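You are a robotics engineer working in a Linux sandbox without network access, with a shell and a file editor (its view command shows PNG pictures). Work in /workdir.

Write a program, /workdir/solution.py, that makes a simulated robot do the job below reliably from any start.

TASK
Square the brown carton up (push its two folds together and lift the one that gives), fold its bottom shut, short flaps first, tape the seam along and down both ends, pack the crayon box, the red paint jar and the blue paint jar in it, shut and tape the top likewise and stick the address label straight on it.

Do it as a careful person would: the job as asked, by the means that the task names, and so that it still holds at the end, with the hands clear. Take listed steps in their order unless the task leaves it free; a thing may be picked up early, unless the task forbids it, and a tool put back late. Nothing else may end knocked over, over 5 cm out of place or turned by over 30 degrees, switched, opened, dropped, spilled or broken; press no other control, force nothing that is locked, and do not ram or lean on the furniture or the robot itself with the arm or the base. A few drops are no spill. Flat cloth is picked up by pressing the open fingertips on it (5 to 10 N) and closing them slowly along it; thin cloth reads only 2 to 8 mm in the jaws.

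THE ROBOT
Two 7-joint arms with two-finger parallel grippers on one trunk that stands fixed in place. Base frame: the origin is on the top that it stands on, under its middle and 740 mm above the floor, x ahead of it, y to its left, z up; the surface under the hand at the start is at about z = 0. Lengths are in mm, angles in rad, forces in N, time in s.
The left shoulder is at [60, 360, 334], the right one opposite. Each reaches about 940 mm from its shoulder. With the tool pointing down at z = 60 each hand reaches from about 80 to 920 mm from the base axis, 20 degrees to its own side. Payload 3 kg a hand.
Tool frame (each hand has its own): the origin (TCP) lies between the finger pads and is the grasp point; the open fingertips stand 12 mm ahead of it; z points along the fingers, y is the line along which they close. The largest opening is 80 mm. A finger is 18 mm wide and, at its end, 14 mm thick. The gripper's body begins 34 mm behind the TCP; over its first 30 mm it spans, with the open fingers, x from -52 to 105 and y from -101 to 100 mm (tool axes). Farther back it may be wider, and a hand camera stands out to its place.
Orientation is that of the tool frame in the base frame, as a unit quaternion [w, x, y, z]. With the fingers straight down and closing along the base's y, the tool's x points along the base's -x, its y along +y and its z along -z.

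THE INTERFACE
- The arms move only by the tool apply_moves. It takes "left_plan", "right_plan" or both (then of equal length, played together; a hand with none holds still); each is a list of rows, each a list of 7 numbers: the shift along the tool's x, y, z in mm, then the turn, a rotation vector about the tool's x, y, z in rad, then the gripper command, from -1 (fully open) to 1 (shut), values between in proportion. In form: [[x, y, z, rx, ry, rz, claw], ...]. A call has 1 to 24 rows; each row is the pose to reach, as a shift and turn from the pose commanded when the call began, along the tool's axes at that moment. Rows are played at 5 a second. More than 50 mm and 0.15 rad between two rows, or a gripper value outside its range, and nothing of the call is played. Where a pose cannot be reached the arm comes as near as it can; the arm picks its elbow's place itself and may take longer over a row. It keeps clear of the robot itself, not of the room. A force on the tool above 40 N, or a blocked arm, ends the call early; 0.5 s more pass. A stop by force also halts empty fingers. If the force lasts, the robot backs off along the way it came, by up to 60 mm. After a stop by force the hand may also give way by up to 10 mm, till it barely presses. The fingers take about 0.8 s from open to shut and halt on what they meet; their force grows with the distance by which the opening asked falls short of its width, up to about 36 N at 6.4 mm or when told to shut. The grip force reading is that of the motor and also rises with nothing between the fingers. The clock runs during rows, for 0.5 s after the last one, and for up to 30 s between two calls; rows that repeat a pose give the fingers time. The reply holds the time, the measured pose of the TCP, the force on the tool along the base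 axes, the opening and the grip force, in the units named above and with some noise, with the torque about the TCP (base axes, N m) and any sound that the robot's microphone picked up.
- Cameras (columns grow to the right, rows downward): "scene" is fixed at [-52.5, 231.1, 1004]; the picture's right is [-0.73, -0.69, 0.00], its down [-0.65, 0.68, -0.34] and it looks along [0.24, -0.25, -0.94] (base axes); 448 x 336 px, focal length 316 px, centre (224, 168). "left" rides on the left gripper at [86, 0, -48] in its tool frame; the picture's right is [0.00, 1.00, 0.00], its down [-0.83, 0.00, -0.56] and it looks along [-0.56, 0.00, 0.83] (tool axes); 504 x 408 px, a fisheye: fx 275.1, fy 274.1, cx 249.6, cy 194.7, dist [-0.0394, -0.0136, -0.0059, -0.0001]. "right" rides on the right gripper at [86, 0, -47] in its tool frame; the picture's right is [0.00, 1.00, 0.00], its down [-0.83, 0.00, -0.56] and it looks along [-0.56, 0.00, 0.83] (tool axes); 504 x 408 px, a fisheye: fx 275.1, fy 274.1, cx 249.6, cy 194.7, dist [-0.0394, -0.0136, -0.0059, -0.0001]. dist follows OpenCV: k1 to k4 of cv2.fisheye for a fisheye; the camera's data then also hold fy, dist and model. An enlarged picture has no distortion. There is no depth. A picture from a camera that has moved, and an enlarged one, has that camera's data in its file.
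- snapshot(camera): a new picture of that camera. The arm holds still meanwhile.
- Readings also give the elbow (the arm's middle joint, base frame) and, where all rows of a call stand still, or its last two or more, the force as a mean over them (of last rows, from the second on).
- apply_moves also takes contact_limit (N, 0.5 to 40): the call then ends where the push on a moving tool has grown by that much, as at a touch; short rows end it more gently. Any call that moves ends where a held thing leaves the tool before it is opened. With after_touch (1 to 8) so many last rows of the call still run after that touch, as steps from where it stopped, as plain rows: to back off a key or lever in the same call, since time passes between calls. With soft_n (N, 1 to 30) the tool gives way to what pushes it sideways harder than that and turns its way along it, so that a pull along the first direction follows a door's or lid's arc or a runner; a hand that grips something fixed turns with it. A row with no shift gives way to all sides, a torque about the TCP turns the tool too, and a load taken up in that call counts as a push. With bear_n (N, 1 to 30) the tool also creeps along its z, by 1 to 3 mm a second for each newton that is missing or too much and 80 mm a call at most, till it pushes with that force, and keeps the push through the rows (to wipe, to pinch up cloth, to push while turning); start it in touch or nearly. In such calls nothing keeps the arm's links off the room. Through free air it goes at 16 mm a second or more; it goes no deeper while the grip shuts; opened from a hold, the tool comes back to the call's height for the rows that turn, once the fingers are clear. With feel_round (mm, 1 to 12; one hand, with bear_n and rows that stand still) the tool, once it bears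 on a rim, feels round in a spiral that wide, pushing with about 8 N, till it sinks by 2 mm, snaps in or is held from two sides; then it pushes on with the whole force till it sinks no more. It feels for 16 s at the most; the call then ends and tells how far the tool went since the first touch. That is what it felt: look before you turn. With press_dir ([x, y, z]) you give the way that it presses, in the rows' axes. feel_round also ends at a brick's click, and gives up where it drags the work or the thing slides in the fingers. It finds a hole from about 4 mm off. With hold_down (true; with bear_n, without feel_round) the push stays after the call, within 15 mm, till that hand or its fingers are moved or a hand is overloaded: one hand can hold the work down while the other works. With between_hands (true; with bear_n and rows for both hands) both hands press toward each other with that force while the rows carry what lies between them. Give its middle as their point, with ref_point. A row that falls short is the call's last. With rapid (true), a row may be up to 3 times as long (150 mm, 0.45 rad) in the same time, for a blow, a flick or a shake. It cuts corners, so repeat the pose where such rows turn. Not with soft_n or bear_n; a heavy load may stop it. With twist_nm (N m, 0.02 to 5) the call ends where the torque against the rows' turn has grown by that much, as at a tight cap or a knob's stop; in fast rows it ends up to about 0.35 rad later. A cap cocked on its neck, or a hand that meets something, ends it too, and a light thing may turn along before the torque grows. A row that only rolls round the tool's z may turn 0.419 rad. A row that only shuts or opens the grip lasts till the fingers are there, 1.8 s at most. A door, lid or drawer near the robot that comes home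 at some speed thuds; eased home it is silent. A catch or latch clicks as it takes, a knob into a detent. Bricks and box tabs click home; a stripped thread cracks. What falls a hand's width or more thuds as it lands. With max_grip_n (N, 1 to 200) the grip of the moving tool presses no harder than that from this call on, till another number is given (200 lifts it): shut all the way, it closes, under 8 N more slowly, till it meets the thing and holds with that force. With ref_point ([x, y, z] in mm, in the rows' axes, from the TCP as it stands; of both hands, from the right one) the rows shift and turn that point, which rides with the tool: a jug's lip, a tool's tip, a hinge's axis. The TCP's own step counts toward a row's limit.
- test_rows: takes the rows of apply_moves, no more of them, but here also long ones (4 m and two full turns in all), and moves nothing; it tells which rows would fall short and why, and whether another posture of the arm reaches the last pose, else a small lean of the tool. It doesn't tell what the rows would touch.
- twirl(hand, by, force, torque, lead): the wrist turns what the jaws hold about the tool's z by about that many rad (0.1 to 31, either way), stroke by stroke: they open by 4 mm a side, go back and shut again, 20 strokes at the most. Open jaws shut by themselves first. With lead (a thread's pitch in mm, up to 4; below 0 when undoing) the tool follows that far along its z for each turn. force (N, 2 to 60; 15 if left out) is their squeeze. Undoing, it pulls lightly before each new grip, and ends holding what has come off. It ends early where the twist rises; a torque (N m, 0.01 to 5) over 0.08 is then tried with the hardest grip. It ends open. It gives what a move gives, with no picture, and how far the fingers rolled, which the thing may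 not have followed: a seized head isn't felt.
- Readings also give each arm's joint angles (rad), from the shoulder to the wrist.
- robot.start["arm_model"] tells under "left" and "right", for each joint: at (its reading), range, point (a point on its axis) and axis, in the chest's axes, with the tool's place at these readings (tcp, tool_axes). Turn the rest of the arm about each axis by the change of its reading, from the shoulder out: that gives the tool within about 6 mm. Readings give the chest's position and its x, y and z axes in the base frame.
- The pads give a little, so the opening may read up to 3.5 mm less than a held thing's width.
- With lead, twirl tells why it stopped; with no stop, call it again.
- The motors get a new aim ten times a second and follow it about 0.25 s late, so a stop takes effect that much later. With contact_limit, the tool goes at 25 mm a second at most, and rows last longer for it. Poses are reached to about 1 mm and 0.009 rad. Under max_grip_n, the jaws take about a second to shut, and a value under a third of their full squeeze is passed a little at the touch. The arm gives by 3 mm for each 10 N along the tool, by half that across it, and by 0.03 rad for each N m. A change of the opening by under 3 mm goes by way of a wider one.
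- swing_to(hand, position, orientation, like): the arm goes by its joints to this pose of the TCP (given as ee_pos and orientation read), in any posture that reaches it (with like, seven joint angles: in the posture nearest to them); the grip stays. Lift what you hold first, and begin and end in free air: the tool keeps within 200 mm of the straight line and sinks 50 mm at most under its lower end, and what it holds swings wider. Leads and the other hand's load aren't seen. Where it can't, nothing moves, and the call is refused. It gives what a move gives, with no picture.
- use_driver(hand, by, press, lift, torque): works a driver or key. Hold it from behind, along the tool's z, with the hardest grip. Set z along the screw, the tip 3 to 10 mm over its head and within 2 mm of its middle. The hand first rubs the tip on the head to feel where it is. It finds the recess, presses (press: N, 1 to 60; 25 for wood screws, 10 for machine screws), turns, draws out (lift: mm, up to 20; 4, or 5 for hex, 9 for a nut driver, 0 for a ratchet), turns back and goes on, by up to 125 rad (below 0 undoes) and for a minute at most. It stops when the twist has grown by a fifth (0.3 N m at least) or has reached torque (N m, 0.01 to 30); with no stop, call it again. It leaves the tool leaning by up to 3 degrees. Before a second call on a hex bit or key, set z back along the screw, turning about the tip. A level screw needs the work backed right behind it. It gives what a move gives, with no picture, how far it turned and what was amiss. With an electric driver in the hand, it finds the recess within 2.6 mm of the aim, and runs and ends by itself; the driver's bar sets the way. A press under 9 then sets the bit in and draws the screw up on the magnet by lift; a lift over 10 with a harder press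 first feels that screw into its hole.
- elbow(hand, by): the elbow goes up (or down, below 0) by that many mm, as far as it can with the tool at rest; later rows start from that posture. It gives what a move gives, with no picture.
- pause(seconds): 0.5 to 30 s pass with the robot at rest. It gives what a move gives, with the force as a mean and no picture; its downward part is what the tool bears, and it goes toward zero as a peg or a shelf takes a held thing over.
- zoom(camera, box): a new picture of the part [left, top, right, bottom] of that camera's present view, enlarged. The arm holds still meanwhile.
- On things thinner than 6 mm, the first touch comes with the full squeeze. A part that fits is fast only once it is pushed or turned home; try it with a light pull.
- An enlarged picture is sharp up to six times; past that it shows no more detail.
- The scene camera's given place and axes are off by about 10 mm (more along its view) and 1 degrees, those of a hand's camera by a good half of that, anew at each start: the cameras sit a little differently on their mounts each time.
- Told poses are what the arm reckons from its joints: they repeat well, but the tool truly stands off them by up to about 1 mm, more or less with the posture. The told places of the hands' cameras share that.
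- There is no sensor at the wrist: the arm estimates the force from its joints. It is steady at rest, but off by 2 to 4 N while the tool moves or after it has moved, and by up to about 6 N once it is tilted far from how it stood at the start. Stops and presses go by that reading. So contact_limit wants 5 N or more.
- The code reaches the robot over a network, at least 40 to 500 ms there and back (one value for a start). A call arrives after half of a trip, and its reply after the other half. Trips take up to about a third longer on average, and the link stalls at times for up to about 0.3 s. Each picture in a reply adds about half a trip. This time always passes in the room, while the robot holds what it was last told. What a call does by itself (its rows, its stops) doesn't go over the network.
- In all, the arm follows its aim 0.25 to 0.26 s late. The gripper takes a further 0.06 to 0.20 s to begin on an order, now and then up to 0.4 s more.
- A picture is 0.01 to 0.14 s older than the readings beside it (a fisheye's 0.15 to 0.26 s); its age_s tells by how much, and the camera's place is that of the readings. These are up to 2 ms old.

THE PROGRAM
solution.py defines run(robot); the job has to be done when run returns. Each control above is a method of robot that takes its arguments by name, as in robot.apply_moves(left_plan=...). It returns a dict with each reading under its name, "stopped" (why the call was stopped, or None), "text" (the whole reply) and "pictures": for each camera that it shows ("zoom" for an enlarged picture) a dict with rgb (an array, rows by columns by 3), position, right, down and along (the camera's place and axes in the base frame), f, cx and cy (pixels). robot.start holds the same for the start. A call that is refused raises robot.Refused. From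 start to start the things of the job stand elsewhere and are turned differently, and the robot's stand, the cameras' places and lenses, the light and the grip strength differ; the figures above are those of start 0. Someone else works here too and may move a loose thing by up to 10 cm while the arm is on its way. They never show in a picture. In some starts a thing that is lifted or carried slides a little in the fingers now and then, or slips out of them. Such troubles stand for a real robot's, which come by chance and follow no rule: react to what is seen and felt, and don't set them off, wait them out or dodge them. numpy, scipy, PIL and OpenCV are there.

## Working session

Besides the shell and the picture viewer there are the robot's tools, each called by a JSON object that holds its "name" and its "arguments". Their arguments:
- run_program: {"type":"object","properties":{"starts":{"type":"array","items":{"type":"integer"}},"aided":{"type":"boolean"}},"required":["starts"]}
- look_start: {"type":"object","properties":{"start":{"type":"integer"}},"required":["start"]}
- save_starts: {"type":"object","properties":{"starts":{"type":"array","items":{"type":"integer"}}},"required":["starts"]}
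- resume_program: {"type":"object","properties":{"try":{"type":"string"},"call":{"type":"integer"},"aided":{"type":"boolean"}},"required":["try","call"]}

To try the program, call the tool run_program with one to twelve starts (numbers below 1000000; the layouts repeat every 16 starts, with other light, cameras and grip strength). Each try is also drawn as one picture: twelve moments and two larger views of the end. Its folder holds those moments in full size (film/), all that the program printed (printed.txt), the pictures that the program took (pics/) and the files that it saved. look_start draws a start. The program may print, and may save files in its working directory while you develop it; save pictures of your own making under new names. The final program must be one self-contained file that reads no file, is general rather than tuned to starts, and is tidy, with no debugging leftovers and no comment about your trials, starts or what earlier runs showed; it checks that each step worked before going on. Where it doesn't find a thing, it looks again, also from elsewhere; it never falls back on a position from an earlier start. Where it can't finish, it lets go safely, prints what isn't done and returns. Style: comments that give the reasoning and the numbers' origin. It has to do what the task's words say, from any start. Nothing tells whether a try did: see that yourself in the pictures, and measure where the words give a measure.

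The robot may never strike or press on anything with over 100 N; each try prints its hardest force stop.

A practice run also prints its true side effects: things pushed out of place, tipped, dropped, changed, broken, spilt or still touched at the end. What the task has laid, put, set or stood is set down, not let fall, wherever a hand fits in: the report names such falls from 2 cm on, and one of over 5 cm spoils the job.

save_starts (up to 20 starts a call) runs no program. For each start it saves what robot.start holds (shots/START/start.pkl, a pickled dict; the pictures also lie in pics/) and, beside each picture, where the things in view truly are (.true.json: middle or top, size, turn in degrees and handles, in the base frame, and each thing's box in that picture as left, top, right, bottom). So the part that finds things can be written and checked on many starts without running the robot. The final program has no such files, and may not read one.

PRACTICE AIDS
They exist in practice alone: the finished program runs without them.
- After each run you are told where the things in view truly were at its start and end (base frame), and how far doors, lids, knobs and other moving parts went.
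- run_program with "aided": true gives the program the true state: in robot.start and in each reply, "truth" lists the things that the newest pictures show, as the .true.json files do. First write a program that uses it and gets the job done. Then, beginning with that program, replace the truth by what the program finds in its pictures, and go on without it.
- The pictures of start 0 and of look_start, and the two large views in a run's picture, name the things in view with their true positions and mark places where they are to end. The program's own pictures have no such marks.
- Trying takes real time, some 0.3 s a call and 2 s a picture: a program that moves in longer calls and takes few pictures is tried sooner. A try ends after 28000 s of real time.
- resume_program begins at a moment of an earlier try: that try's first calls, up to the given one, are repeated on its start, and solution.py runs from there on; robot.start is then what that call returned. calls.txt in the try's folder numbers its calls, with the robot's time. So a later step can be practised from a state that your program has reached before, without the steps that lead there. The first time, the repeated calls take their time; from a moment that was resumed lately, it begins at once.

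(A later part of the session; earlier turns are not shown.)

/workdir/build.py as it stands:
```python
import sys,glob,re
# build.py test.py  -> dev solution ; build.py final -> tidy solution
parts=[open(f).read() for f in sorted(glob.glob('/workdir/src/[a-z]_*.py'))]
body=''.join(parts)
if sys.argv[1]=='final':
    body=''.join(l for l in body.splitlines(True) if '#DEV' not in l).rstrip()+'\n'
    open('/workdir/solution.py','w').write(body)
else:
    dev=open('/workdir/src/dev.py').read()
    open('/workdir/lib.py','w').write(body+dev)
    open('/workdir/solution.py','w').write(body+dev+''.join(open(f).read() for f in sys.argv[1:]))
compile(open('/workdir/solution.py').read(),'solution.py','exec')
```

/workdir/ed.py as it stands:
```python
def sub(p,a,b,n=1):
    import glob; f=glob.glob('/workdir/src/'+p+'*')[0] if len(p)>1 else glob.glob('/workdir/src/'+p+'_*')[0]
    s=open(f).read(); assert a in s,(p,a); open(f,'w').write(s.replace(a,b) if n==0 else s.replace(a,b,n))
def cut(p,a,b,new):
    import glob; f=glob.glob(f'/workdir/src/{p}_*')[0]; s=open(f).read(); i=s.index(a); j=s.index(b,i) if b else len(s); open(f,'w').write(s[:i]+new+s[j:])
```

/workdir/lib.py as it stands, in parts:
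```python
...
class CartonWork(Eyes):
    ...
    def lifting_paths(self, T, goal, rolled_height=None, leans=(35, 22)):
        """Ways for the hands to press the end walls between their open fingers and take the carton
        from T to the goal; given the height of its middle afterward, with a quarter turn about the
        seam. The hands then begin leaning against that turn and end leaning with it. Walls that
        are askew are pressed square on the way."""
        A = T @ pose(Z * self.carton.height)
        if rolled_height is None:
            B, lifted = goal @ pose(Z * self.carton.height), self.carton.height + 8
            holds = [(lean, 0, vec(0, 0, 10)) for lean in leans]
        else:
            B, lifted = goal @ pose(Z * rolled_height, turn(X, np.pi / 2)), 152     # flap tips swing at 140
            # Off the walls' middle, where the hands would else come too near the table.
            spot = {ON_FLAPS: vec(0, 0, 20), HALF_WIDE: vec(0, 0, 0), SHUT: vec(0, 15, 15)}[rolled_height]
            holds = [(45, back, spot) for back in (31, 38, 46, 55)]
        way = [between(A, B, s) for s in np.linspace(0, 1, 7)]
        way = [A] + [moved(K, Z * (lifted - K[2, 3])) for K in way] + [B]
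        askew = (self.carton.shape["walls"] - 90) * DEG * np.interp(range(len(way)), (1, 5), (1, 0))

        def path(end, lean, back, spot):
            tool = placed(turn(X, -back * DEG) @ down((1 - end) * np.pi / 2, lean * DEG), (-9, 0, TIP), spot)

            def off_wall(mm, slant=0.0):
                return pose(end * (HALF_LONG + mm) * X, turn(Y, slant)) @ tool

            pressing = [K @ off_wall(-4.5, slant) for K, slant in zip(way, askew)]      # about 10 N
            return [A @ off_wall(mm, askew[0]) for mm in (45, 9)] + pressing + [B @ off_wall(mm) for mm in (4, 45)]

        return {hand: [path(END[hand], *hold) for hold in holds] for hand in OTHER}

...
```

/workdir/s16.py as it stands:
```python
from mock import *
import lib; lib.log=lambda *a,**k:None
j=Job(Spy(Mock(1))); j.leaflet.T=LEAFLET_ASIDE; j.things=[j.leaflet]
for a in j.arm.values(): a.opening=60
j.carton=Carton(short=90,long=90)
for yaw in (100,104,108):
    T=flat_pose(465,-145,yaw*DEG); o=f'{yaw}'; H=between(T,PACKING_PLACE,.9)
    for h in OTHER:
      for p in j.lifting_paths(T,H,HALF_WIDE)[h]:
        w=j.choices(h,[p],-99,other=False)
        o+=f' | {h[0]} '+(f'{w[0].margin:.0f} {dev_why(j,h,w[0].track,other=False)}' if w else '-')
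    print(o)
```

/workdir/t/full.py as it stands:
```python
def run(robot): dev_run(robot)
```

```bash
cd /workdir && python3 - <<'E'
from ed import *
sub('g',"holds = [(45, back, spot) for back in (31, 38, 46, 55)]","holds = [(lean, back, spot) for lean in (30, 37, 52) for back in (35, 42, 50)]")
E
python3 build.py t/full.py && sed -i 's/(100,104,108)/(104,)/' s16.py && python3 s16.py
```

```text
104 | l 11 table@(21, 38)/24 | l 21 joint@(20, 1)/24 | l 31 joint@(20, 1)/24 | l 8 table@(20, 38)/24 | l 18 table@(20, 38)/24 | l 14 joint@(0, 4)/24 | l -0 table@(21, 38)/24 | l - | l - | r -14 room0@(23, 16)/24 | r 2 room0@(23, 16)/24 | r 21 joint@(5, 3)/24 | r -10 room0@(23, 16)/24 | r 4 room0@(23, 16)/24 | r 23 room0@(23, 16)/24 | r -0 table@(21, 37)/24 | r 9 table@(22, 37)/24 | r 20 table@(22, 37)/24
```

```bash
cd /workdir && python3 - <<'E'
from ed import *
sub('g',"holds = [(lean, back, spot) for lean in (30, 37, 52) for back in (35, 42, 50)]","holds = [(lean, back, spot) for lean, back in ((41, 39), (42, 46), (45, 55))]")
E
python3 build.py t/full.py && python3 s16.py
```

```text
104 | l 11 joint@(0, 4)/24 | l 2 joint@(0, 4)/24 | l - | r 1 room0@(23, 16)/24 | r 16 room0@(23, 16)/24 | r 28 joint@(5, 3)/24
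```

{"name": "run_program", "arguments": {"starts": [3,14,16,17,20,22,25,26,29,31], "aided": true}}

```text
start 3: the program ran to its end; ended at 376 s after 135 calls; force stops 8, the hardest at 57 N; side effects: none; picture: runs/055_start3/film.png
truly, at the start (base frame, mm): crayon box middle [386.0, 235.0, 17.0], turned 171.0 degrees; brown carton inside top [111.0, -147.0, 74.0], turned -61.0 degrees; paint jar middle [412.0, 141.0, 26.0], turned 168.0 degrees; paint jar middle [324.0, 160.0, 26.0], turned 168.0 degrees; address label middle [8.0, 129.0, 75.0], turned -68.0 degrees; carton leaflet middle [497.0, -146.0, 133.0], turned -82.0 degrees; goods board middle [377.0, 194.0, 3.0], turned 168.0 degrees; purple painting shirt middle [370.0, 541.0, 6.0], its own corners (two of the hem, then the upper outer ends) [[203.0, 310.0, 8.0], [536.0, 310.0, 3.0], [622.0, 655.0, 3.0], [118.0, 655.0, 8.0]], the middle of its top edge [370.0, 744.0, 6.0], 100% lying open; orange painting shirt middle [330.0, 541.0, 2.0], its own corners (two of the hem, then the upper outer ends) [[163.0, 310.0, 2.0], [497.0, 310.0, 2.0], [582.0, 656.0, 2.0], [78.0, 656.0, 3.0]], the middle of its top edge [330.0, 744.0, 2.0], 100% lying open; brown carton right top flap middle [300.0, -238.0, 4.0], turned to -0.0 degrees (shut 90.0, open 0.0); brown carton back top flap middle [289.0, -209.0, 11.0], turned to 0.0 degrees (shut 90.0, open 0.0)
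truly, at the end (base frame, mm): brown carton middle [511.0, -42.0, 2.0], turned -104.0 degrees; crayon box middle [386.0, 235.0, 17.0], turned 171.0 degrees; brown carton inside top [471.0, -32.0, 74.0], turned -104.0 degrees; paint jar middle [412.0, 141.0, 26.0], turned 168.0 degrees; paint jar middle [324.0, 160.0, 26.0], turned 168.0 degrees; address label middle [8.0, 129.0, 75.0], turned -68.0 degrees; brown carton back bottom flap middle [405.0, -120.0, 101.0], turned to 1.4 degrees (shut 90.0, open 0.0); brown carton back wall middle [486.0, -140.0, 102.0], turned to 136.4 degrees (shut 90.0, open 0.0); brown carton right bottom flap middle [397.0, -170.0, 51.0], turned to 0.0 degrees (shut 90.0, open 0.0); brown carton back top flap middle [567.0, -161.0, 98.0], turned to 7.3 degrees (shut 90.0, open 0.0); brown carton left bottom flap middle [446.0, 27.0, 53.0], turned to 0.2 degrees (shut 90.0, open 0.0); brown carton left wall middle [524.0, 7.0, 53.0], turned to 43.6 degrees (shut 90.0, open 0.0); brown carton right top flap middle [551.0, -210.0, 49.0], turned to -3.0 degrees (shut 90.0, open 0.0); brown carton front bottom flap middle [430.0, -21.0, 3.0], turned to 1.3 degrees (shut 90.0, open 0.0); brown carton left top flap middle [601.0, -13.0, 53.0], turned to 0.3 degrees (shut 90.0, open 0.0); purple painting shirt middle [370.0, 541.0, 6.0], its own corners (two of the hem, then the upper outer ends) [[203.0, 310.0, 8.0], [536.0, 310.0, 3.0], [622.0, 655.0, 3.0], [118.0, 655.0, 8.0]], the middle of its top edge [370.0, 744.0, 6.0], 100% lying open
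truly, parts that move: brown carton right top flap turns from 90 (shut) to 0 (open) degrees: -0 at the start, -4.8 to -0 on the way, -3 at the end; brown carton back top flap turns from 90 (shut) to 0 (open) degrees: 0 at the start, 0 to 22.4 on the way, 7.3 at the end; brown carton back wall turns from 90 (shut) to 0 (open) degrees: 178 at the start, 50.1 to 178 on the way, 136.4 at the end; brown carton front top flap turns from 90 (shut) to 0 (open) degrees: 0 at the start, 0 to 1.4 on the way, 1.2 at the end; brown carton left top flap turns from 90 (shut) to 0 (open) degrees: 0 at the start, 0 to 0.3 on the way, 0.3 at the end; brown carton back bottom flap turns from 90 (shut) to 0 (open) degrees: 0 at the start, 0 to 4.9 on the way, 1.4 at the end; brown carton left wall turns from 90 (shut) to 0 (open) degrees: 2 at the start, 2 to 129.9 on the way, 43.6 at the end; brown carton front bottom flap turns from 90 (shut) to 0 (open) degrees: 0 at the start, 0 to 1.4 on the way, 1.3 at the end
Trying again, as a move was stopped (stopped in row 3 (right hand): the force on the tool passed its limit at 56 N (the readings are from after the stop); the commanded pose is now the measured one).
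Trying again, as the hands found no way to their work.
Trying again, as the hands found no way to their work.

start 14: the program ran to its end; ended at 1139 s after 523 calls; force stops 1, the hardest at 44 N; side effects: none; picture: runs/055_start14/film.png
truly, at the start (base frame, mm): crayon box middle [337.0, 247.0, 17.0], turned -176.0 degrees; brown carton inside top [68.0, -165.0, 74.0], turned -90.0 degrees; paint jar middle [384.0, 161.0, 26.0], turned -179.0 degrees; paint jar middle [294.0, 159.0, 26.0], turned -179.0 degrees; address label middle [22.0, 165.0, 75.0], turned -90.0 degrees; carton leaflet middle [510.0, -165.0, 133.0], turned -90.0 degrees; goods board middle [338.0, 205.0, 3.0], turned -179.0 degrees; purple painting shirt middle [370.0, 541.0, 6.0], its own corners (two of the hem, then the upper outer ends) [[203.0, 310.0, 8.0], [536.0, 310.0, 3.0], [622.0, 655.0, 3.0], [118.0, 655.0, 8.0]], the middle of its top edge [370.0, 744.0, 6.0], 100% lying open; orange painting shirt middle [330.0, 541.0, 2.0], its own corners (two of the hem, then the upper outer ends) [[163.0, 310.0, 2.0], [497.0, 310.0, 2.0], [582.0, 656.0, 2.0], [78.0, 656.0, 3.0]], the middle of its top edge [330.0, 744.0, 2.0], 100% lying open
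truly, at the end (base frame, mm): address label middle [21.0, 165.0, 75.0], turned -90.0 degrees; label feeder middle [60.0, 165.0, 38.0], turned -90.0 degrees; goods board middle [338.0, 205.0, 3.0], turned -179.0 degrees; brown carton right top flap middle [484.0, -211.0, 91.0], turned to 95.2 degrees (shut 90.0, open 0.0); red tape gun middle [176.0, -537.0, 29.0], turned 10.0 degrees; brown carton right wall middle [493.0, -245.0, 50.0], turned to 90.2 degrees (shut 90.0, open 0.0); brown carton back top flap middle [431.0, -156.0, 98.0], turned to 90.6 degrees (shut 90.0, open 0.0)
truly, parts that move: brown carton front top flap turns from 90 (shut) to 0 (open) degrees: 0 at the start, -100.7 to 90.7 on the way, 90.7 at the end; brown carton back top flap turns from 90 (shut) to 0 (open) degrees: 0 at the start, -101.1 to 90.7 on the way, 90.6 at the end; brown carton left top flap turns from 90 (shut) to 0 (open) degrees: 0 at the start, -148.2 to 158.7 on the way, 96.3 at the end; brown carton back wall turns from 90 (shut) to 0 (open) degrees: 178 at the start, 50.4 to 178 on the way, 89.8 at the end; brown carton left wall turns from 90 (shut) to 0 (open) degrees: 2 at the start, 2 to 129.6 on the way, 90.2 at the end; brown carton back bottom flap turns from 90 (shut) to 0 (open) degrees: 0 at the start, 0 to 90.3 on the way, 90 at the end; brown carton front bottom flap turns from 90 (shut) to 0 (open) degrees: 0 at the start, 0 to 90.4 on the way, 90 at the end; brown carton left bottom flap turns from 90 (shut) to 0 (open) degrees: 0 at the start, 0 to 151.2 on the way, 89.7 at the end
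Trying again, as a move was stopped (stopped in row 13 (right hand): the force on the tool passed its limit at 44 N (the readings are from after the stop); the commanded pose is now the measured one).
Trying again, as the jaws missed the label.
Trying again, as the jaws missed the label.
Trying again, as the jaws missed the label.

start 16: the program ran to its end; ended at 1302 s after 595 calls; force stops 0; side effects: parcel label is still touched; picture: runs/055_start16/film.png
truly, at the start (base frame, mm): crayon box middle [363.0, 158.0, 17.0], turned -40.0 degrees; brown carton inside top [73.0, -164.0, 74.0], turned -107.0 degrees; paint jar middle [389.0, 252.0, 26.0], turned -43.0 degrees; paint jar middle [455.0, 191.0, 26.0], turned -43.0 degrees; address label middle [39.0, 128.0, 75.0], turned -76.0 degrees; carton leaflet middle [514.0, -173.0, 133.0], turned -93.0 degrees; goods board middle [392.0, 188.0, 3.0], turned -43.0 degrees; brown carton left top flap middle [198.0, -171.0, 8.0], turned to 0.0 degrees (shut 90.0, open 0.0); brown carton front top flap middle [193.0, -201.0, 2.0], turned to 0.0 degrees (shut 90.0, open 0.0); purple painting shirt middle [370.0, 541.0, 6.0], its own corners (two of the hem, then the upper outer ends) [[203.0, 310.0, 8.0], [536.0, 310.0, 3.0], [622.0, 655.0, 3.0], [118.0, 655.0, 8.0]], the middle of its top edge [370.0, 744.0, 6.0], 100% lying open; brown carton back top flap middle [151.0, -335.0, 11.0], turned to 0.0 degrees (shut 90.0, open 0.0); orange painting shirt middle [330.0, 541.0, 2.0], its own corners (two of the hem, then the upper outer ends) [[163.0, 310.0, 2.0], [497.0, 310.0, 2.0], [582.0, 656.0, 2.0], [78.0, 656.0, 3.0]], the middle of its top edge [330.0, 744.0, 2.0], 100% lying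 open
truly, at the end (base frame, mm): address label middle [32.0, 126.0, 75.0], turned -78.0 degrees; label feeder middle [76.0, 137.0, 38.0], turned -76.0 degrees; goods board middle [392.0, 188.0, 3.0], turned -43.0 degrees; brown carton right top flap middle [482.0, -210.0, 92.0], turned to 93.1 degrees (shut 90.0, open 0.0); red tape gun middle [167.0, -535.0, 29.0], turned 11.0 degrees; brown carton right wall middle [491.0, -245.0, 50.0], turned to 88.9 degrees (shut 90.0, open 0.0); brown carton back top flap middle [432.0, -155.0, 98.0], turned to 90.4 degrees (shut 90.0, open 0.0)
truly, parts that move: brown carton left top flap turns from 90 (shut) to 0 (open) degrees: 0 at the start, -148.6 to 157.4 on the way, 95.5 at the end; brown carton front top flap turns from 90 (shut) to 0 (open) degrees: 0 at the start, -100.5 to 90.6 on the way, 90.6 at the end; brown carton back top flap turns from 90 (shut) to 0 (open) degrees: 0 at the start, -100.8 to 90.5 on the way, 90.4 at the end; brown carton left wall turns from 90 (shut) to 0 (open) degrees: 2 at the start, 2 to 129.6 on the way, 88.9 at the end; brown carton back wall turns from 90 (shut) to 0 (open) degrees: 178 at the start, 50.4 to 178 on the way, 91.1 at the end; brown carton left bottom flap turns from 90 (shut) to 0 (open) degrees: 0 at the start, 0 to 149.3 on the way, 89.7 at the end; brown carton front bottom flap turns from 90 (shut) to 0 (open) degrees: 0 at the start, 0 to 90.4 on the way, 90 at the end; brown carton back bottom flap turns from 90 (shut) to 0 (open) degrees: 0 at the start, 0 to 90.4 on the way, 90 at the end
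Trying again, as the left hand found no way to [ 524. -129.  214.].
Trying again, as the left hand found no way to [ 524. -129.  214.].
Trying again, as the left hand found no way to [ 525. -127.  214.].
Trying again, as the jaws missed the label.
Trying again, as the jaws missed the label.
Trying again, as the jaws missed the label.

start 17: the program ran to its end; ended at 840 s after 385 calls; force stops 0; side effects: none; picture: runs/055_start17/film.png
truly, at the start (base frame, mm): crayon box middle [285.0, 76.0, 17.0], turned 109.0 degrees; brown carton inside top [39.0, -184.0, 74.0], turned -73.0 degrees; paint jar middle [214.0, 9.0, 26.0], turned 106.0 degrees; paint jar middle [189.0, 96.0, 26.0], turned 106.0 degrees; address label middle [8.0, 148.0, 75.0], turned -77.0 degrees; carton leaflet middle [526.0, -138.0, 133.0], turned -97.0 degrees; red tape gun middle [165.0, -541.0, 29.0], turned 13.0 degrees; brown carton right top flap middle [205.0, -312.0, 4.0], turned to -0.0 degrees (shut 90.0, open 0.0); brown carton back top flap middle [200.0, -282.0, 11.0], turned to 0.0 degrees (shut 90.0, open 0.0)
truly, at the end (base frame, mm): brown carton middle [486.0, -222.0, 50.0], turned -65.0 degrees; crayon box middle [432.0, -301.0, 18.0], turned -156.0 degrees; paint jar middle [385.0, -249.0, 26.0], turned -153.0 degrees; paint jar middle [441.0, -225.0, 26.0], turned -36.0 degrees; address label middle [8.0, 148.0, 75.0], turned -77.0 degrees; brown carton back top flap middle [330.0, -293.0, 120.0], turned to -51.9 degrees (shut 90.0, open 0.0); brown carton front top flap middle [511.0, -210.0, 121.0], turned to -50.9 degrees (shut 90.0, open 0.0); brown carton back wall middle [356.0, -282.0, 50.0], turned to 90.3 degrees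 (shut 90.0, open 0.0); brown carton right top flap middle [448.0, -312.0, 91.0], turned to 94.6 degrees (shut 90.0, open 0.0); brown carton left top flap middle [393.0, -191.0, 89.0], turned to 98.3 degrees (shut 90.0, open 0.0); brown carton front bottom flap middle [454.0, -236.0, 2.0], turned to 90.0 degrees (shut 90.0, open 0.0); brown carton right wall middle [463.0, -344.0, 50.0], turned to 89.7 degrees (shut 90.0, open 0.0); brown carton left wall middle [379.0, -159.0, 50.0], turned to 89.7 degrees (shut 90.0, open 0.0); brown carton right bottom flap middle [448.0, -312.0, 5.0], turned to 89.7 degrees (shut 90.0, open 0.0); red tape gun middle [252.0, -551.0, 29.0], turned 10.0 degrees; goods board middle [245.0, 65.0, 3.0], turned 106.0 degrees
truly, parts that move: brown carton right top flap turns from 90 (shut) to 0 (open) degrees: -0 at the start, -142.7 to 155.6 on the way, 94.6 at the end; brown carton back top flap turns from 90 (shut) to 0 (open) degrees: 0 at the start, -101.5 to 1.7 on the way, -51.9 at the end; brown carton front top flap turns from 90 (shut) to 0 (open) degrees: 0 at the start, -100.5 to 0.9 on the way, -50.9 at the end; brown carton back wall turns from 90 (shut) to 0 (open) degrees: 178 at the start, 50.2 to 178 on the way, 90.3 at the end; brown carton right wall turns from 90 (shut) to 0 (open) degrees: 2 at the start, 2 to 90.4 on the way, 89.7 at the end; brown carton left top flap turns from 90 (shut) to 0 (open) degrees: 0 at the start, -149.1 to 161.4 on the way, 98.3 at the end; brown carton left wall turns from 90 (shut) to 0 (open) degrees: 2 at the start, 2 to 129.8 on the way, 89.7 at the end; brown carton back bottom flap turns from 90 (shut) to 0 (open) degrees: 0 at the start, 0 to 90.3 on the way, 90 at the end
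Trying again, as a move was stopped (the arm fell short).
Trying again, as a move was stopped (the arm fell short).
Trying again, as a move was stopped (the arm fell short).

start 20: the program ran to its end; ended at 660 s after 295 calls; force stops 0; side effects: parcel gun is still touched; picture: runs/055_start20/film.png
truly, at the start (base frame, mm): crayon box middle [325.0, 256.0, 17.0], turned 179.0 degrees; brown carton inside top [68.0, -165.0, 74.0], turned -90.0 degrees; paint jar middle [364.0, 166.0, 26.0], turned 176.0 degrees; paint jar middle [274.0, 172.0, 26.0], turned 176.0 degrees; address label middle [22.0, 165.0, 75.0], turned -90.0 degrees; carton leaflet middle [510.0, -165.0, 133.0], turned -90.0 degrees; purple painting shirt middle [370.0, 541.0, 6.0], its own corners (two of the hem, then the upper outer ends) [[203.0, 310.0, 8.0], [536.0, 310.0, 3.0], [622.0, 655.0, 3.0], [118.0, 655.0, 8.0]], the middle of its top edge [370.0, 744.0, 6.0], 100% lying open; goods board middle [322.0, 214.0, 3.0], turned 176.0 degrees; orange painting shirt middle [330.0, 541.0, 2.0], its own corners (two of the hem, then the upper outer ends) [[163.0, 310.0, 2.0], [497.0, 310.0, 2.0], [582.0, 656.0, 2.0], [78.0, 656.0, 3.0]], the middle of its top edge [330.0, 744.0, 2.0], 100% lying open
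truly, at the end (base frame, mm): brown carton middle [395.0, -149.0, 119.0], turned -83.0 degrees; brown carton inside top [466.0, -140.0, 161.0], turned -83.0 degrees; paint jar middle [274.0, 172.0, 26.0], turned 176.0 degrees; address label middle [22.0, 165.0, 75.0], turned -90.0 degrees; brown carton back bottom flap middle [502.0, -137.0, 167.0], turned to 90.3 degrees (shut 90.0, open 0.0); red tape gun middle [476.0, -233.0, 319.0], turned 106.0 degrees; brown carton back wall middle [538.0, -132.0, 119.0], turned to 90.5 degrees (shut 90.0, open 0.0); brown carton left bottom flap middle [457.0, -75.0, 163.0], turned to 90.0 degrees (shut 90.0, open 0.0); brown carton front bottom flap middle [430.0, -145.0, 167.0], turned to 90.3 degrees (shut 90.0, open 0.0); brown carton left wall middle [453.0, -40.0, 119.0], turned to 89.5 degrees (shut 90.0, open 0.0); brown carton left top flap middle [453.0, -40.0, 39.0], turned to 0.3 degrees (shut 90.0, open 0.0); brown carton right top flap middle [479.0, -242.0, 39.0], turned to -0.0 degrees (shut 90.0, open 0.0); brown carton front top flap middle [395.0, -149.0, 35.0], turned to 0.3 degrees (shut 90.0, open 0.0); goods board middle [322.0, 214.0, 3.0], turned 176.0 degrees
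truly, parts that move: brown carton back top flap turns from 90 (shut) to 0 (open) degrees: 0 at the start, -0.5 to 0.6 on the way, 0.1 at the end; brown carton left top flap turns from 90 (shut) to 0 (open) degrees: 0 at the start, 0 to 0.4 on the way, 0.3 at the end; brown carton back wall turns from 90 (shut) to 0 (open) degrees: 178 at the start, 50.6 to 178 on the way, 90.5 at the end; brown carton left wall turns from 90 (shut) to 0 (open) degrees: 2 at the start, 2 to 129.4 on the way, 89.5 at the end; brown carton back bottom flap turns from 90 (shut) to 0 (open) degrees: 0 at the start, 0 to 90.4 on the way, 90.3 at the end; brown carton front bottom flap turns from 90 (shut) to 0 (open) degrees: 0 at the start, 0 to 90.3 on the way, 90.3 at the end; brown carton left bottom flap turns from 90 (shut) to 0 (open) degrees: 0 at the start, 0 to 148.2 on the way, 90 at the end; brown carton front top flap turns from 90 (shut) to 0 (open) degrees: 0 at the start, 0 to 1.5 on the way, 0.3 at the end
Trying again, as the left hand found no way to [ 524. -125.  214.].
Trying again, as the left hand found no way to [ 525. -125.  214.].
Trying again, as the left hand found no way to [ 526. -124.  214.].

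start 22: the program ran to its end; ended at 666 s after 298 calls; force stops 0; side effects: parcel gun is still touched; picture: runs/055_start22/film.png
truly, at the start (base frame, mm): crayon box middle [321.0, 199.0, 17.0], turned 103.0 degrees; brown carton inside top [68.0, -165.0, 74.0], turned -90.0 degrees; paint jar middle [243.0, 140.0, 26.0], turned 100.0 degrees; address label middle [22.0, 165.0, 75.0], turned -90.0 degrees; carton leaflet middle [510.0, -165.0, 133.0], turned -90.0 degrees
truly, at the end (base frame, mm): brown carton middle [368.0, 11.0, 119.0], turned -79.0 degrees; crayon box middle [321.0, 199.0, 17.0], turned 103.0 degrees; brown carton inside top [439.0, 25.0, 161.0], turned -79.0 degrees; paint jar middle [243.0, 140.0, 26.0], turned 100.0 degrees; paint jar middle [228.0, 229.0, 26.0], turned 100.0 degrees; address label middle [22.0, 165.0, 75.0], turned -90.0 degrees; brown carton back bottom flap middle [475.0, 30.0, 167.0], turned to 90.4 degrees (shut 90.0, open 0.0); red tape gun middle [453.0, -71.0, 319.0], turned 116.0 degrees; brown carton back wall middle [510.0, 37.0, 119.0], turned to 90.7 degrees (shut 90.0, open 0.0); brown carton left bottom flap middle [426.0, 89.0, 163.0], turned to 90.1 degrees (shut 90.0, open 0.0); brown carton front bottom flap middle [403.0, 18.0, 167.0], turned to 90.3 degrees (shut 90.0, open 0.0); brown carton left wall middle [420.0, 124.0, 119.0], turned to 89.3 degrees (shut 90.0, open 0.0); brown carton right wall middle [458.0, -76.0, 119.0], turned to 89.3 degrees (shut 90.0, open 0.0); brown carton left top flap middle [420.0, 124.0, 39.0], turned to 0.3 degrees (shut 90.0, open 0.0); brown carton front top flap middle [368.0, 11.0, 35.0], turned to 0.4 degrees (shut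 90.0, open 0.0); goods board middle [280.0, 192.0, 3.0], turned 100.0 degrees
truly, parts that move: brown carton front top flap turns from 90 (shut) to 0 (open) degrees: 0 at the start, -0.2 to 0.9 on the way, 0.4 at the end; brown carton back top flap turns from 90 (shut) to 0 (open) degrees: 0 at the start, 0 to 1.4 on the way, 1 at the end; brown carton left top flap turns from 90 (shut) to 0 (open) degrees: 0 at the start, 0 to 0.5 on the way, 0.3 at the end; brown carton back wall turns from 90 (shut) to 0 (open) degrees: 178 at the start, 50.5 to 178 on the way, 90.7 at the end; brown carton left wall turns from 90 (shut) to 0 (open) degrees: 2 at the start, 2 to 129.5 on the way, 89.3 at the end; brown carton back bottom flap turns from 90 (shut) to 0 (open) degrees: 0 at the start, -1.5 to 90.4 on the way, 90.4 at the end; brown carton left bottom flap turns from 90 (shut) to 0 (open) degrees: 0 at the start, 0 to 149.9 on the way, 90.1 at the end; brown carton front bottom flap turns from 90 (shut) to 0 (open) degrees: 0 at the start, -1.5 to 90.3 on the way, 90.3 at the end
Trying again, as the left hand found no way to [ 521. -125.  214.].
Trying again, as the left hand found no way to [ 521. -125.  214.].
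Trying again, as the left hand found no way to [ 522. -123.  214.].

start 25: the program ran to its end; ended at 1048 s after 503 calls; force stops 1, the hardest at 43 N; side effects: none; picture: runs/055_start25/film.png
truly, at the start (base frame, mm): crayon box middle [299.0, 187.0, 17.0], turned 170.0 degrees; brown carton inside top [31.0, -180.0, 74.0], turned -87.0 degrees; paint jar middle [324.0, 92.0, 26.0], turned 167.0 degrees; paint jar middle [236.0, 112.0, 26.0], turned 167.0 degrees; address label middle [22.0, 148.0, 75.0], turned -81.0 degrees; carton leaflet middle [512.0, -188.0, 133.0], turned -96.0 degrees
truly, at the end (base frame, mm): address label middle [26.0, 149.0, 76.0], turned -77.0 degrees; label feeder middle [60.0, 154.0, 38.0], turned -81.0 degrees; goods board middle [290.0, 146.0, 3.0], turned 167.0 degrees; brown carton right top flap middle [486.0, -212.0, 91.0], turned to 94.4 degrees (shut 90.0, open 0.0); red tape gun middle [177.0, -528.0, 29.0], turned 15.0 degrees; brown carton right wall middle [495.0, -247.0, 50.0], turned to 89.9 degrees (shut 90.0, open 0.0); brown carton back top flap middle [433.0, -158.0, 98.0], turned to 90.5 degrees (shut 90.0, open 0.0)
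truly, parts that move: brown carton back top flap turns from 90 (shut) to 0 (open) degrees: 0 at the start, -100.2 to 90.7 on the way, 90.5 at the end; brown carton front top flap turns from 90 (shut) to 0 (open) degrees: 0 at the start, -102 to 90.7 on the way, 90.6 at the end; brown carton left top flap turns from 90 (shut) to 0 (open) degrees: 0 at the start, -149 to 156.1 on the way, 94.8 at the end; brown carton back wall turns from 90 (shut) to 0 (open) degrees: 178 at the start, 50.2 to 178 on the way, 90.1 at the end; brown carton left wall turns from 90 (shut) to 0 (open) degrees: 2 at the start, 2 to 129.8 on the way, 89.9 at the end; brown carton back bottom flap turns from 90 (shut) to 0 (open) degrees: 0 at the start, 0 to 90.4 on the way, 90 at the end; brown carton right top flap turns from 90 (shut) to 0 (open) degrees: -0 at the start, -144.1 to 154.7 on the way, 94.4 at the end; brown carton left bottom flap turns from 90 (shut) to 0 (open) degrees: 0 at the start, 0 to 149.4 on the way, 89.7 at the end
Trying again, as a move was stopped (stopped in row 13 (right hand): the force on the tool passed its limit at 43 N (the readings are from after the stop); the commanded pose is now the measured one).
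Trying again, as the jaws missed the label.
Trying again, as the jaws missed the label.
Trying again, as the jaws missed the label.

start 26: the program ran to its end; ended at 991 s after 477 calls; force stops 1, the hardest at 55 N; side effects: none; picture: runs/055_start26/film.png
truly, at the start (base frame, mm): crayon box middle [214.0, 38.0, 17.0], turned -86.0 degrees; brown carton inside top [50.0, -184.0, 74.0], turned -86.0 degrees; paint jar middle [300.0, 84.0, 26.0], turned -89.0 degrees; paint jar middle [301.0, -6.0, 26.0], turned -89.0 degrees; address label middle [7.0, 149.0, 75.0], turned -105.0 degrees; carton leaflet middle [514.0, -176.0, 133.0], turned -97.0 degrees; red tape gun middle [172.0, -545.0, 29.0], turned 16.0 degrees
truly, at the end (base frame, mm): brown carton middle [486.0, -274.0, 50.0], turned -66.0 degrees; crayon box middle [432.0, -348.0, 18.0], turned 24.0 degrees; paint jar middle [384.0, -303.0, 26.0], turned -69.0 degrees; paint jar middle [444.0, -278.0, 25.0], turned 127.0 degrees; address label middle [7.0, 149.0, 75.0], turned -105.0 degrees; brown carton front top flap middle [512.0, -262.0, 121.0], turned to -51.0 degrees (shut 90.0, open 0.0); brown carton back top flap middle [332.0, -346.0, 121.0], turned to -49.5 degrees (shut 90.0, open 0.0); brown carton back wall middle [356.0, -335.0, 50.0], turned to 91.0 degrees (shut 90.0, open 0.0); brown carton left top flap middle [395.0, -243.0, 90.0], turned to 97.3 degrees (shut 90.0, open 0.0); brown carton right top flap middle [448.0, -365.0, 90.0], turned to 96.7 degrees (shut 90.0, open 0.0); brown carton front bottom flap middle [454.0, -288.0, 2.0], turned to 90.0 degrees (shut 90.0, open 0.0); brown carton right wall middle [463.0, -397.0, 50.0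], turned to 89.0 degrees (shut 90.0, open 0.0); brown carton left wall middle [380.0, -211.0, 50.0], turned to 89.0 degrees (shut 90.0, open 0.0); brown carton right bottom flap middle [448.0, -365.0, 6.0], turned to 89.7 degrees (shut 90.0, open 0.0); red tape gun middle [250.0, -552.0, 29.0], turned 10.0 degrees; goods board middle [256.0, 38.0, 3.0], turned -89.0 degrees
truly, parts that move: brown carton back top flap turns from 90 (shut) to 0 (open) degrees: 0 at the start, -97.9 to 2.4 on the way, -49.5 at the end; brown carton right top flap turns from 90 (shut) to 0 (open) degrees: -0 at the start, -144.8 to 158.9 on the way, 96.7 at the end; brown carton front top flap turns from 90 (shut) to 0 (open) degrees: 0 at the start, -100.7 to 1.7 on the way, -51 at the end; brown carton left top flap turns from 90 (shut) to 0 (open) degrees: 0 at the start, -146.6 to 159.9 on the way, 97.3 at the end; brown carton back wall turns from 90 (shut) to 0 (open) degrees: 178 at the start, 50 to 178 on the way, 91 at the end; brown carton left wall turns from 90 (shut) to 0 (open) degrees: 2 at the start, 2 to 130 on the way, 89 at the end; brown carton back bottom flap turns from 90 (shut) to 0 (open) degrees: 0 at the start, 0 to 90.3 on the way, 90 at the end; brown carton left bottom flap turns from 90 (shut) to 0 (open) degrees: 0 at the start, 0 to 147.4 on the way, 89.7 at the end
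Trying again, as a move was stopped (stopped in row 14 (right hand): the force on the tool passed its limit at 55 N (the readings are from after the stop); the commanded pose is now the measured one).
Trying again, as a move was stopped (the arm fell short).
Trying again, as a move was stopped (the arm fell short).
Trying again, as the hands found no way to their work.

start 29: the program ran to its end; ended at 679 s after 299 calls; force stops 0; side effects: parcel gun is still touched; picture: runs/055_start29/film.png
truly, at the start (base frame, mm): crayon box middle [308.0, 177.0, 17.0], turned -179.0 degrees; brown carton inside top [85.0, -130.0, 74.0], turned -95.0 degrees; paint jar middle [350.0, 89.0, 26.0], turned 178.0 degrees; paint jar middle [260.0, 92.0, 26.0], turned 178.0 degrees; address label middle [41.0, 169.0, 75.0], turned -84.0 degrees; carton leaflet middle [499.0, -191.0, 133.0], turned -95.0 degrees; purple painting shirt middle [370.0, 541.0, 6.0], its own corners (two of the hem, then the upper outer ends) [[203.0, 310.0, 8.0], [536.0, 310.0, 3.0], [622.0, 655.0, 3.0], [118.0, 655.0, 8.0]], the middle of its top edge [370.0, 744.0, 6.0], 100% lying open; goods board middle [306.0, 135.0, 3.0], turned 178.0 degrees; orange painting shirt middle [330.0, 541.0, 2.0], its own corners (two of the hem, then the upper outer ends) [[163.0, 310.0, 2.0], [497.0, 310.0, 2.0], [582.0, 656.0, 2.0], [78.0, 656.0, 3.0]], the middle of its top edge [330.0, 744.0, 2.0], 100% lying open
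truly, at the end (base frame, mm): brown carton middle [398.0, -150.0, 119.0], turned -82.0 degrees; brown carton inside top [469.0, -140.0, 161.0], turned -82.0 degrees; paint jar middle [350.0, 89.0, 26.0], turned 178.0 degrees; paint jar middle [260.0, 92.0, 26.0], turned 178.0 degrees; address label middle [41.0, 169.0, 75.0], turned -84.0 degrees; brown carton back bottom flap middle [505.0, -137.0, 167.0], turned to 90.3 degrees (shut 90.0, open 0.0); red tape gun middle [482.0, -236.0, 319.0], turned 106.0 degrees; brown carton back wall middle [541.0, -131.0, 119.0], turned to 90.9 degrees (shut 90.0, open 0.0); brown carton left bottom flap middle [459.0, -75.0, 163.0], turned to 90.0 degrees (shut 90.0, open 0.0); brown carton front bottom flap middle [433.0, -145.0, 167.0], turned to 90.3 degrees (shut 90.0, open 0.0); brown carton left wall middle [455.0, -40.0, 119.0], turned to 89.1 degrees (shut 90.0, open 0.0); brown carton right wall middle [484.0, -242.0, 119.0], turned to 89.1 degrees (shut 90.0, open 0.0); brown carton left top flap middle [455.0, -40.0, 39.0], turned to 0.3 degrees (shut 90.0, open 0.0); brown carton right top flap middle [484.0, -242.0, 39.0], turned to -0.0 degrees (shut 90.0, open 0.0); brown carton front top flap middle [398.0, -150.0, 35.0], turned to 0.5 degrees (shut 90.0, open 0.0); goods board middle [306.0, 135.0, 3.0], turned 178.0 degrees
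truly, parts that move: brown carton back top flap turns from 90 (shut) to 0 (open) degrees: 0 at the start, -0.2 to 0.8 on the way, 0.6 at the end; brown carton front top flap turns from 90 (shut) to 0 (open) degrees: 0 at the start, -0.1 to 0.9 on the way, 0.5 at the end; brown carton left top flap turns from 90 (shut) to 0 (open) degrees: 0 at the start, 0 to 0.5 on the way, 0.3 at the end; brown carton back wall turns from 90 (shut) to 0 (open) degrees: 178 at the start, 50.3 to 178 on the way, 90.9 at the end; brown carton left wall turns from 90 (shut) to 0 (open) degrees: 2 at the start, 2 to 129.7 on the way, 89.1 at the end; brown carton back bottom flap turns from 90 (shut) to 0 (open) degrees: 0 at the start, 0 to 90.4 on the way, 90.3 at the end; brown carton left bottom flap turns from 90 (shut) to 0 (open) degrees: 0 at the start, 0 to 149.2 on the way, 90 at the end; brown carton front bottom flap turns from 90 (shut) to 0 (open) degrees: 0 at the start, 0 to 90.3 on the way, 90.3 at the end
Trying again, as the left hand found no way to [ 524. -128.  214.].
Trying again, as the left hand found no way to [ 525. -127.  214.].
Trying again, as the left hand found no way to [ 528. -126.  214.].

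start 31: the program ran to its end; ended at 618 s after 294 calls; force stops 0; side effects: parcel gun is still touched; picture: runs/055_start31/film.png
truly, at the start (base frame, mm): crayon box middle [265.0, 70.0, 17.0], turned 95.0 degrees; brown carton inside top [68.0, -165.0, 74.0], turned -90.0 degrees; paint jar middle [180.0, 21.0, 26.0], turned 92.0 degrees; paint jar middle [176.0, 111.0, 26.0], turned 92.0 degrees; address label middle [22.0, 165.0, 75.0], turned -90.0 degrees; carton leaflet middle [510.0, -165.0, 133.0], turned -90.0 degrees; red tape gun middle [170.0, -515.0, 29.0], turned 10.0 degrees
truly, at the end (base frame, mm): brown carton middle [394.0, -145.0, 119.0], turned -81.0 degrees; crayon box middle [265.0, 70.0, 17.0], turned 95.0 degrees; brown carton inside top [465.0, -134.0, 161.0], turned -81.0 degrees; paint jar middle [180.0, 21.0, 26.0], turned 92.0 degrees; paint jar middle [176.0, 111.0, 26.0], turned 92.0 degrees; address label middle [22.0, 165.0, 75.0], turned -90.0 degrees; brown carton back bottom flap middle [501.0, -131.0, 167.0], turned to 90.3 degrees (shut 90.0, open 0.0); red tape gun middle [477.0, -227.0, 319.0], turned 106.0 degrees; brown carton back wall middle [536.0, -126.0, 119.0], turned to 91.0 degrees (shut 90.0, open 0.0); brown carton left bottom flap middle [454.0, -70.0, 163.0], turned to 90.0 degrees (shut 90.0, open 0.0); brown carton front bottom flap middle [429.0, -140.0, 167.0], turned to 90.3 degrees (shut 90.0, open 0.0); brown carton left wall middle [450.0, -35.0, 119.0], turned to 89.0 degrees (shut 90.0, open 0.0); brown carton right wall middle [480.0, -236.0, 119.0], turned to 89.0 degrees (shut 90.0, open 0.0); brown carton left top flap middle [450.0, -35.0, 39.0],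 turned to 0.3 degrees (shut 90.0, open 0.0); brown carton front top flap middle [394.0, -145.0, 35.0], turned to 0.8 degrees (shut 90.0, open 0.0); goods board middle [223.0, 68.0, 3.0], turned 92.0 degrees
truly, parts that move: brown carton back top flap turns from 90 (shut) to 0 (open) degrees: 0 at the start, -0.1 to 1 on the way, 0.6 at the end; brown carton right top flap turns from 90 (shut) to 0 (open) degrees: -0 at the start, -0 to -0 on the way, -0 at the end; brown carton front top flap turns from 90 (shut) to 0 (open) degrees: 0 at the start, 0 to 1.2 on the way, 0.8 at the end; brown carton back wall turns from 90 (shut) to 0 (open) degrees: 178 at the start, 50.2 to 178 on the way, 91 at the end; brown carton left top flap turns from 90 (shut) to 0 (open) degrees: 0 at the start, 0 to 0.5 on the way, 0.3 at the end; brown carton left wall turns from 90 (shut) to 0 (open) degrees: 2 at the start, 2 to 129.8 on the way, 89 at the end; brown carton back bottom flap turns from 90 (shut) to 0 (open) degrees: 0 at the start, 0 to 90.3 on the way, 90.3 at the end; brown carton front bottom flap turns from 90 (shut) to 0 (open) degrees: 0 at the start, 0 to 90.3 on the way, 90.3 at the end
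Trying again, as the left hand found no way to [ 522. -121.  214.].
Trying again, as the left hand found no way to [ 524. -120.  214.].
Trying again, as the left hand found no way to [ 523. -118.  214.].
```

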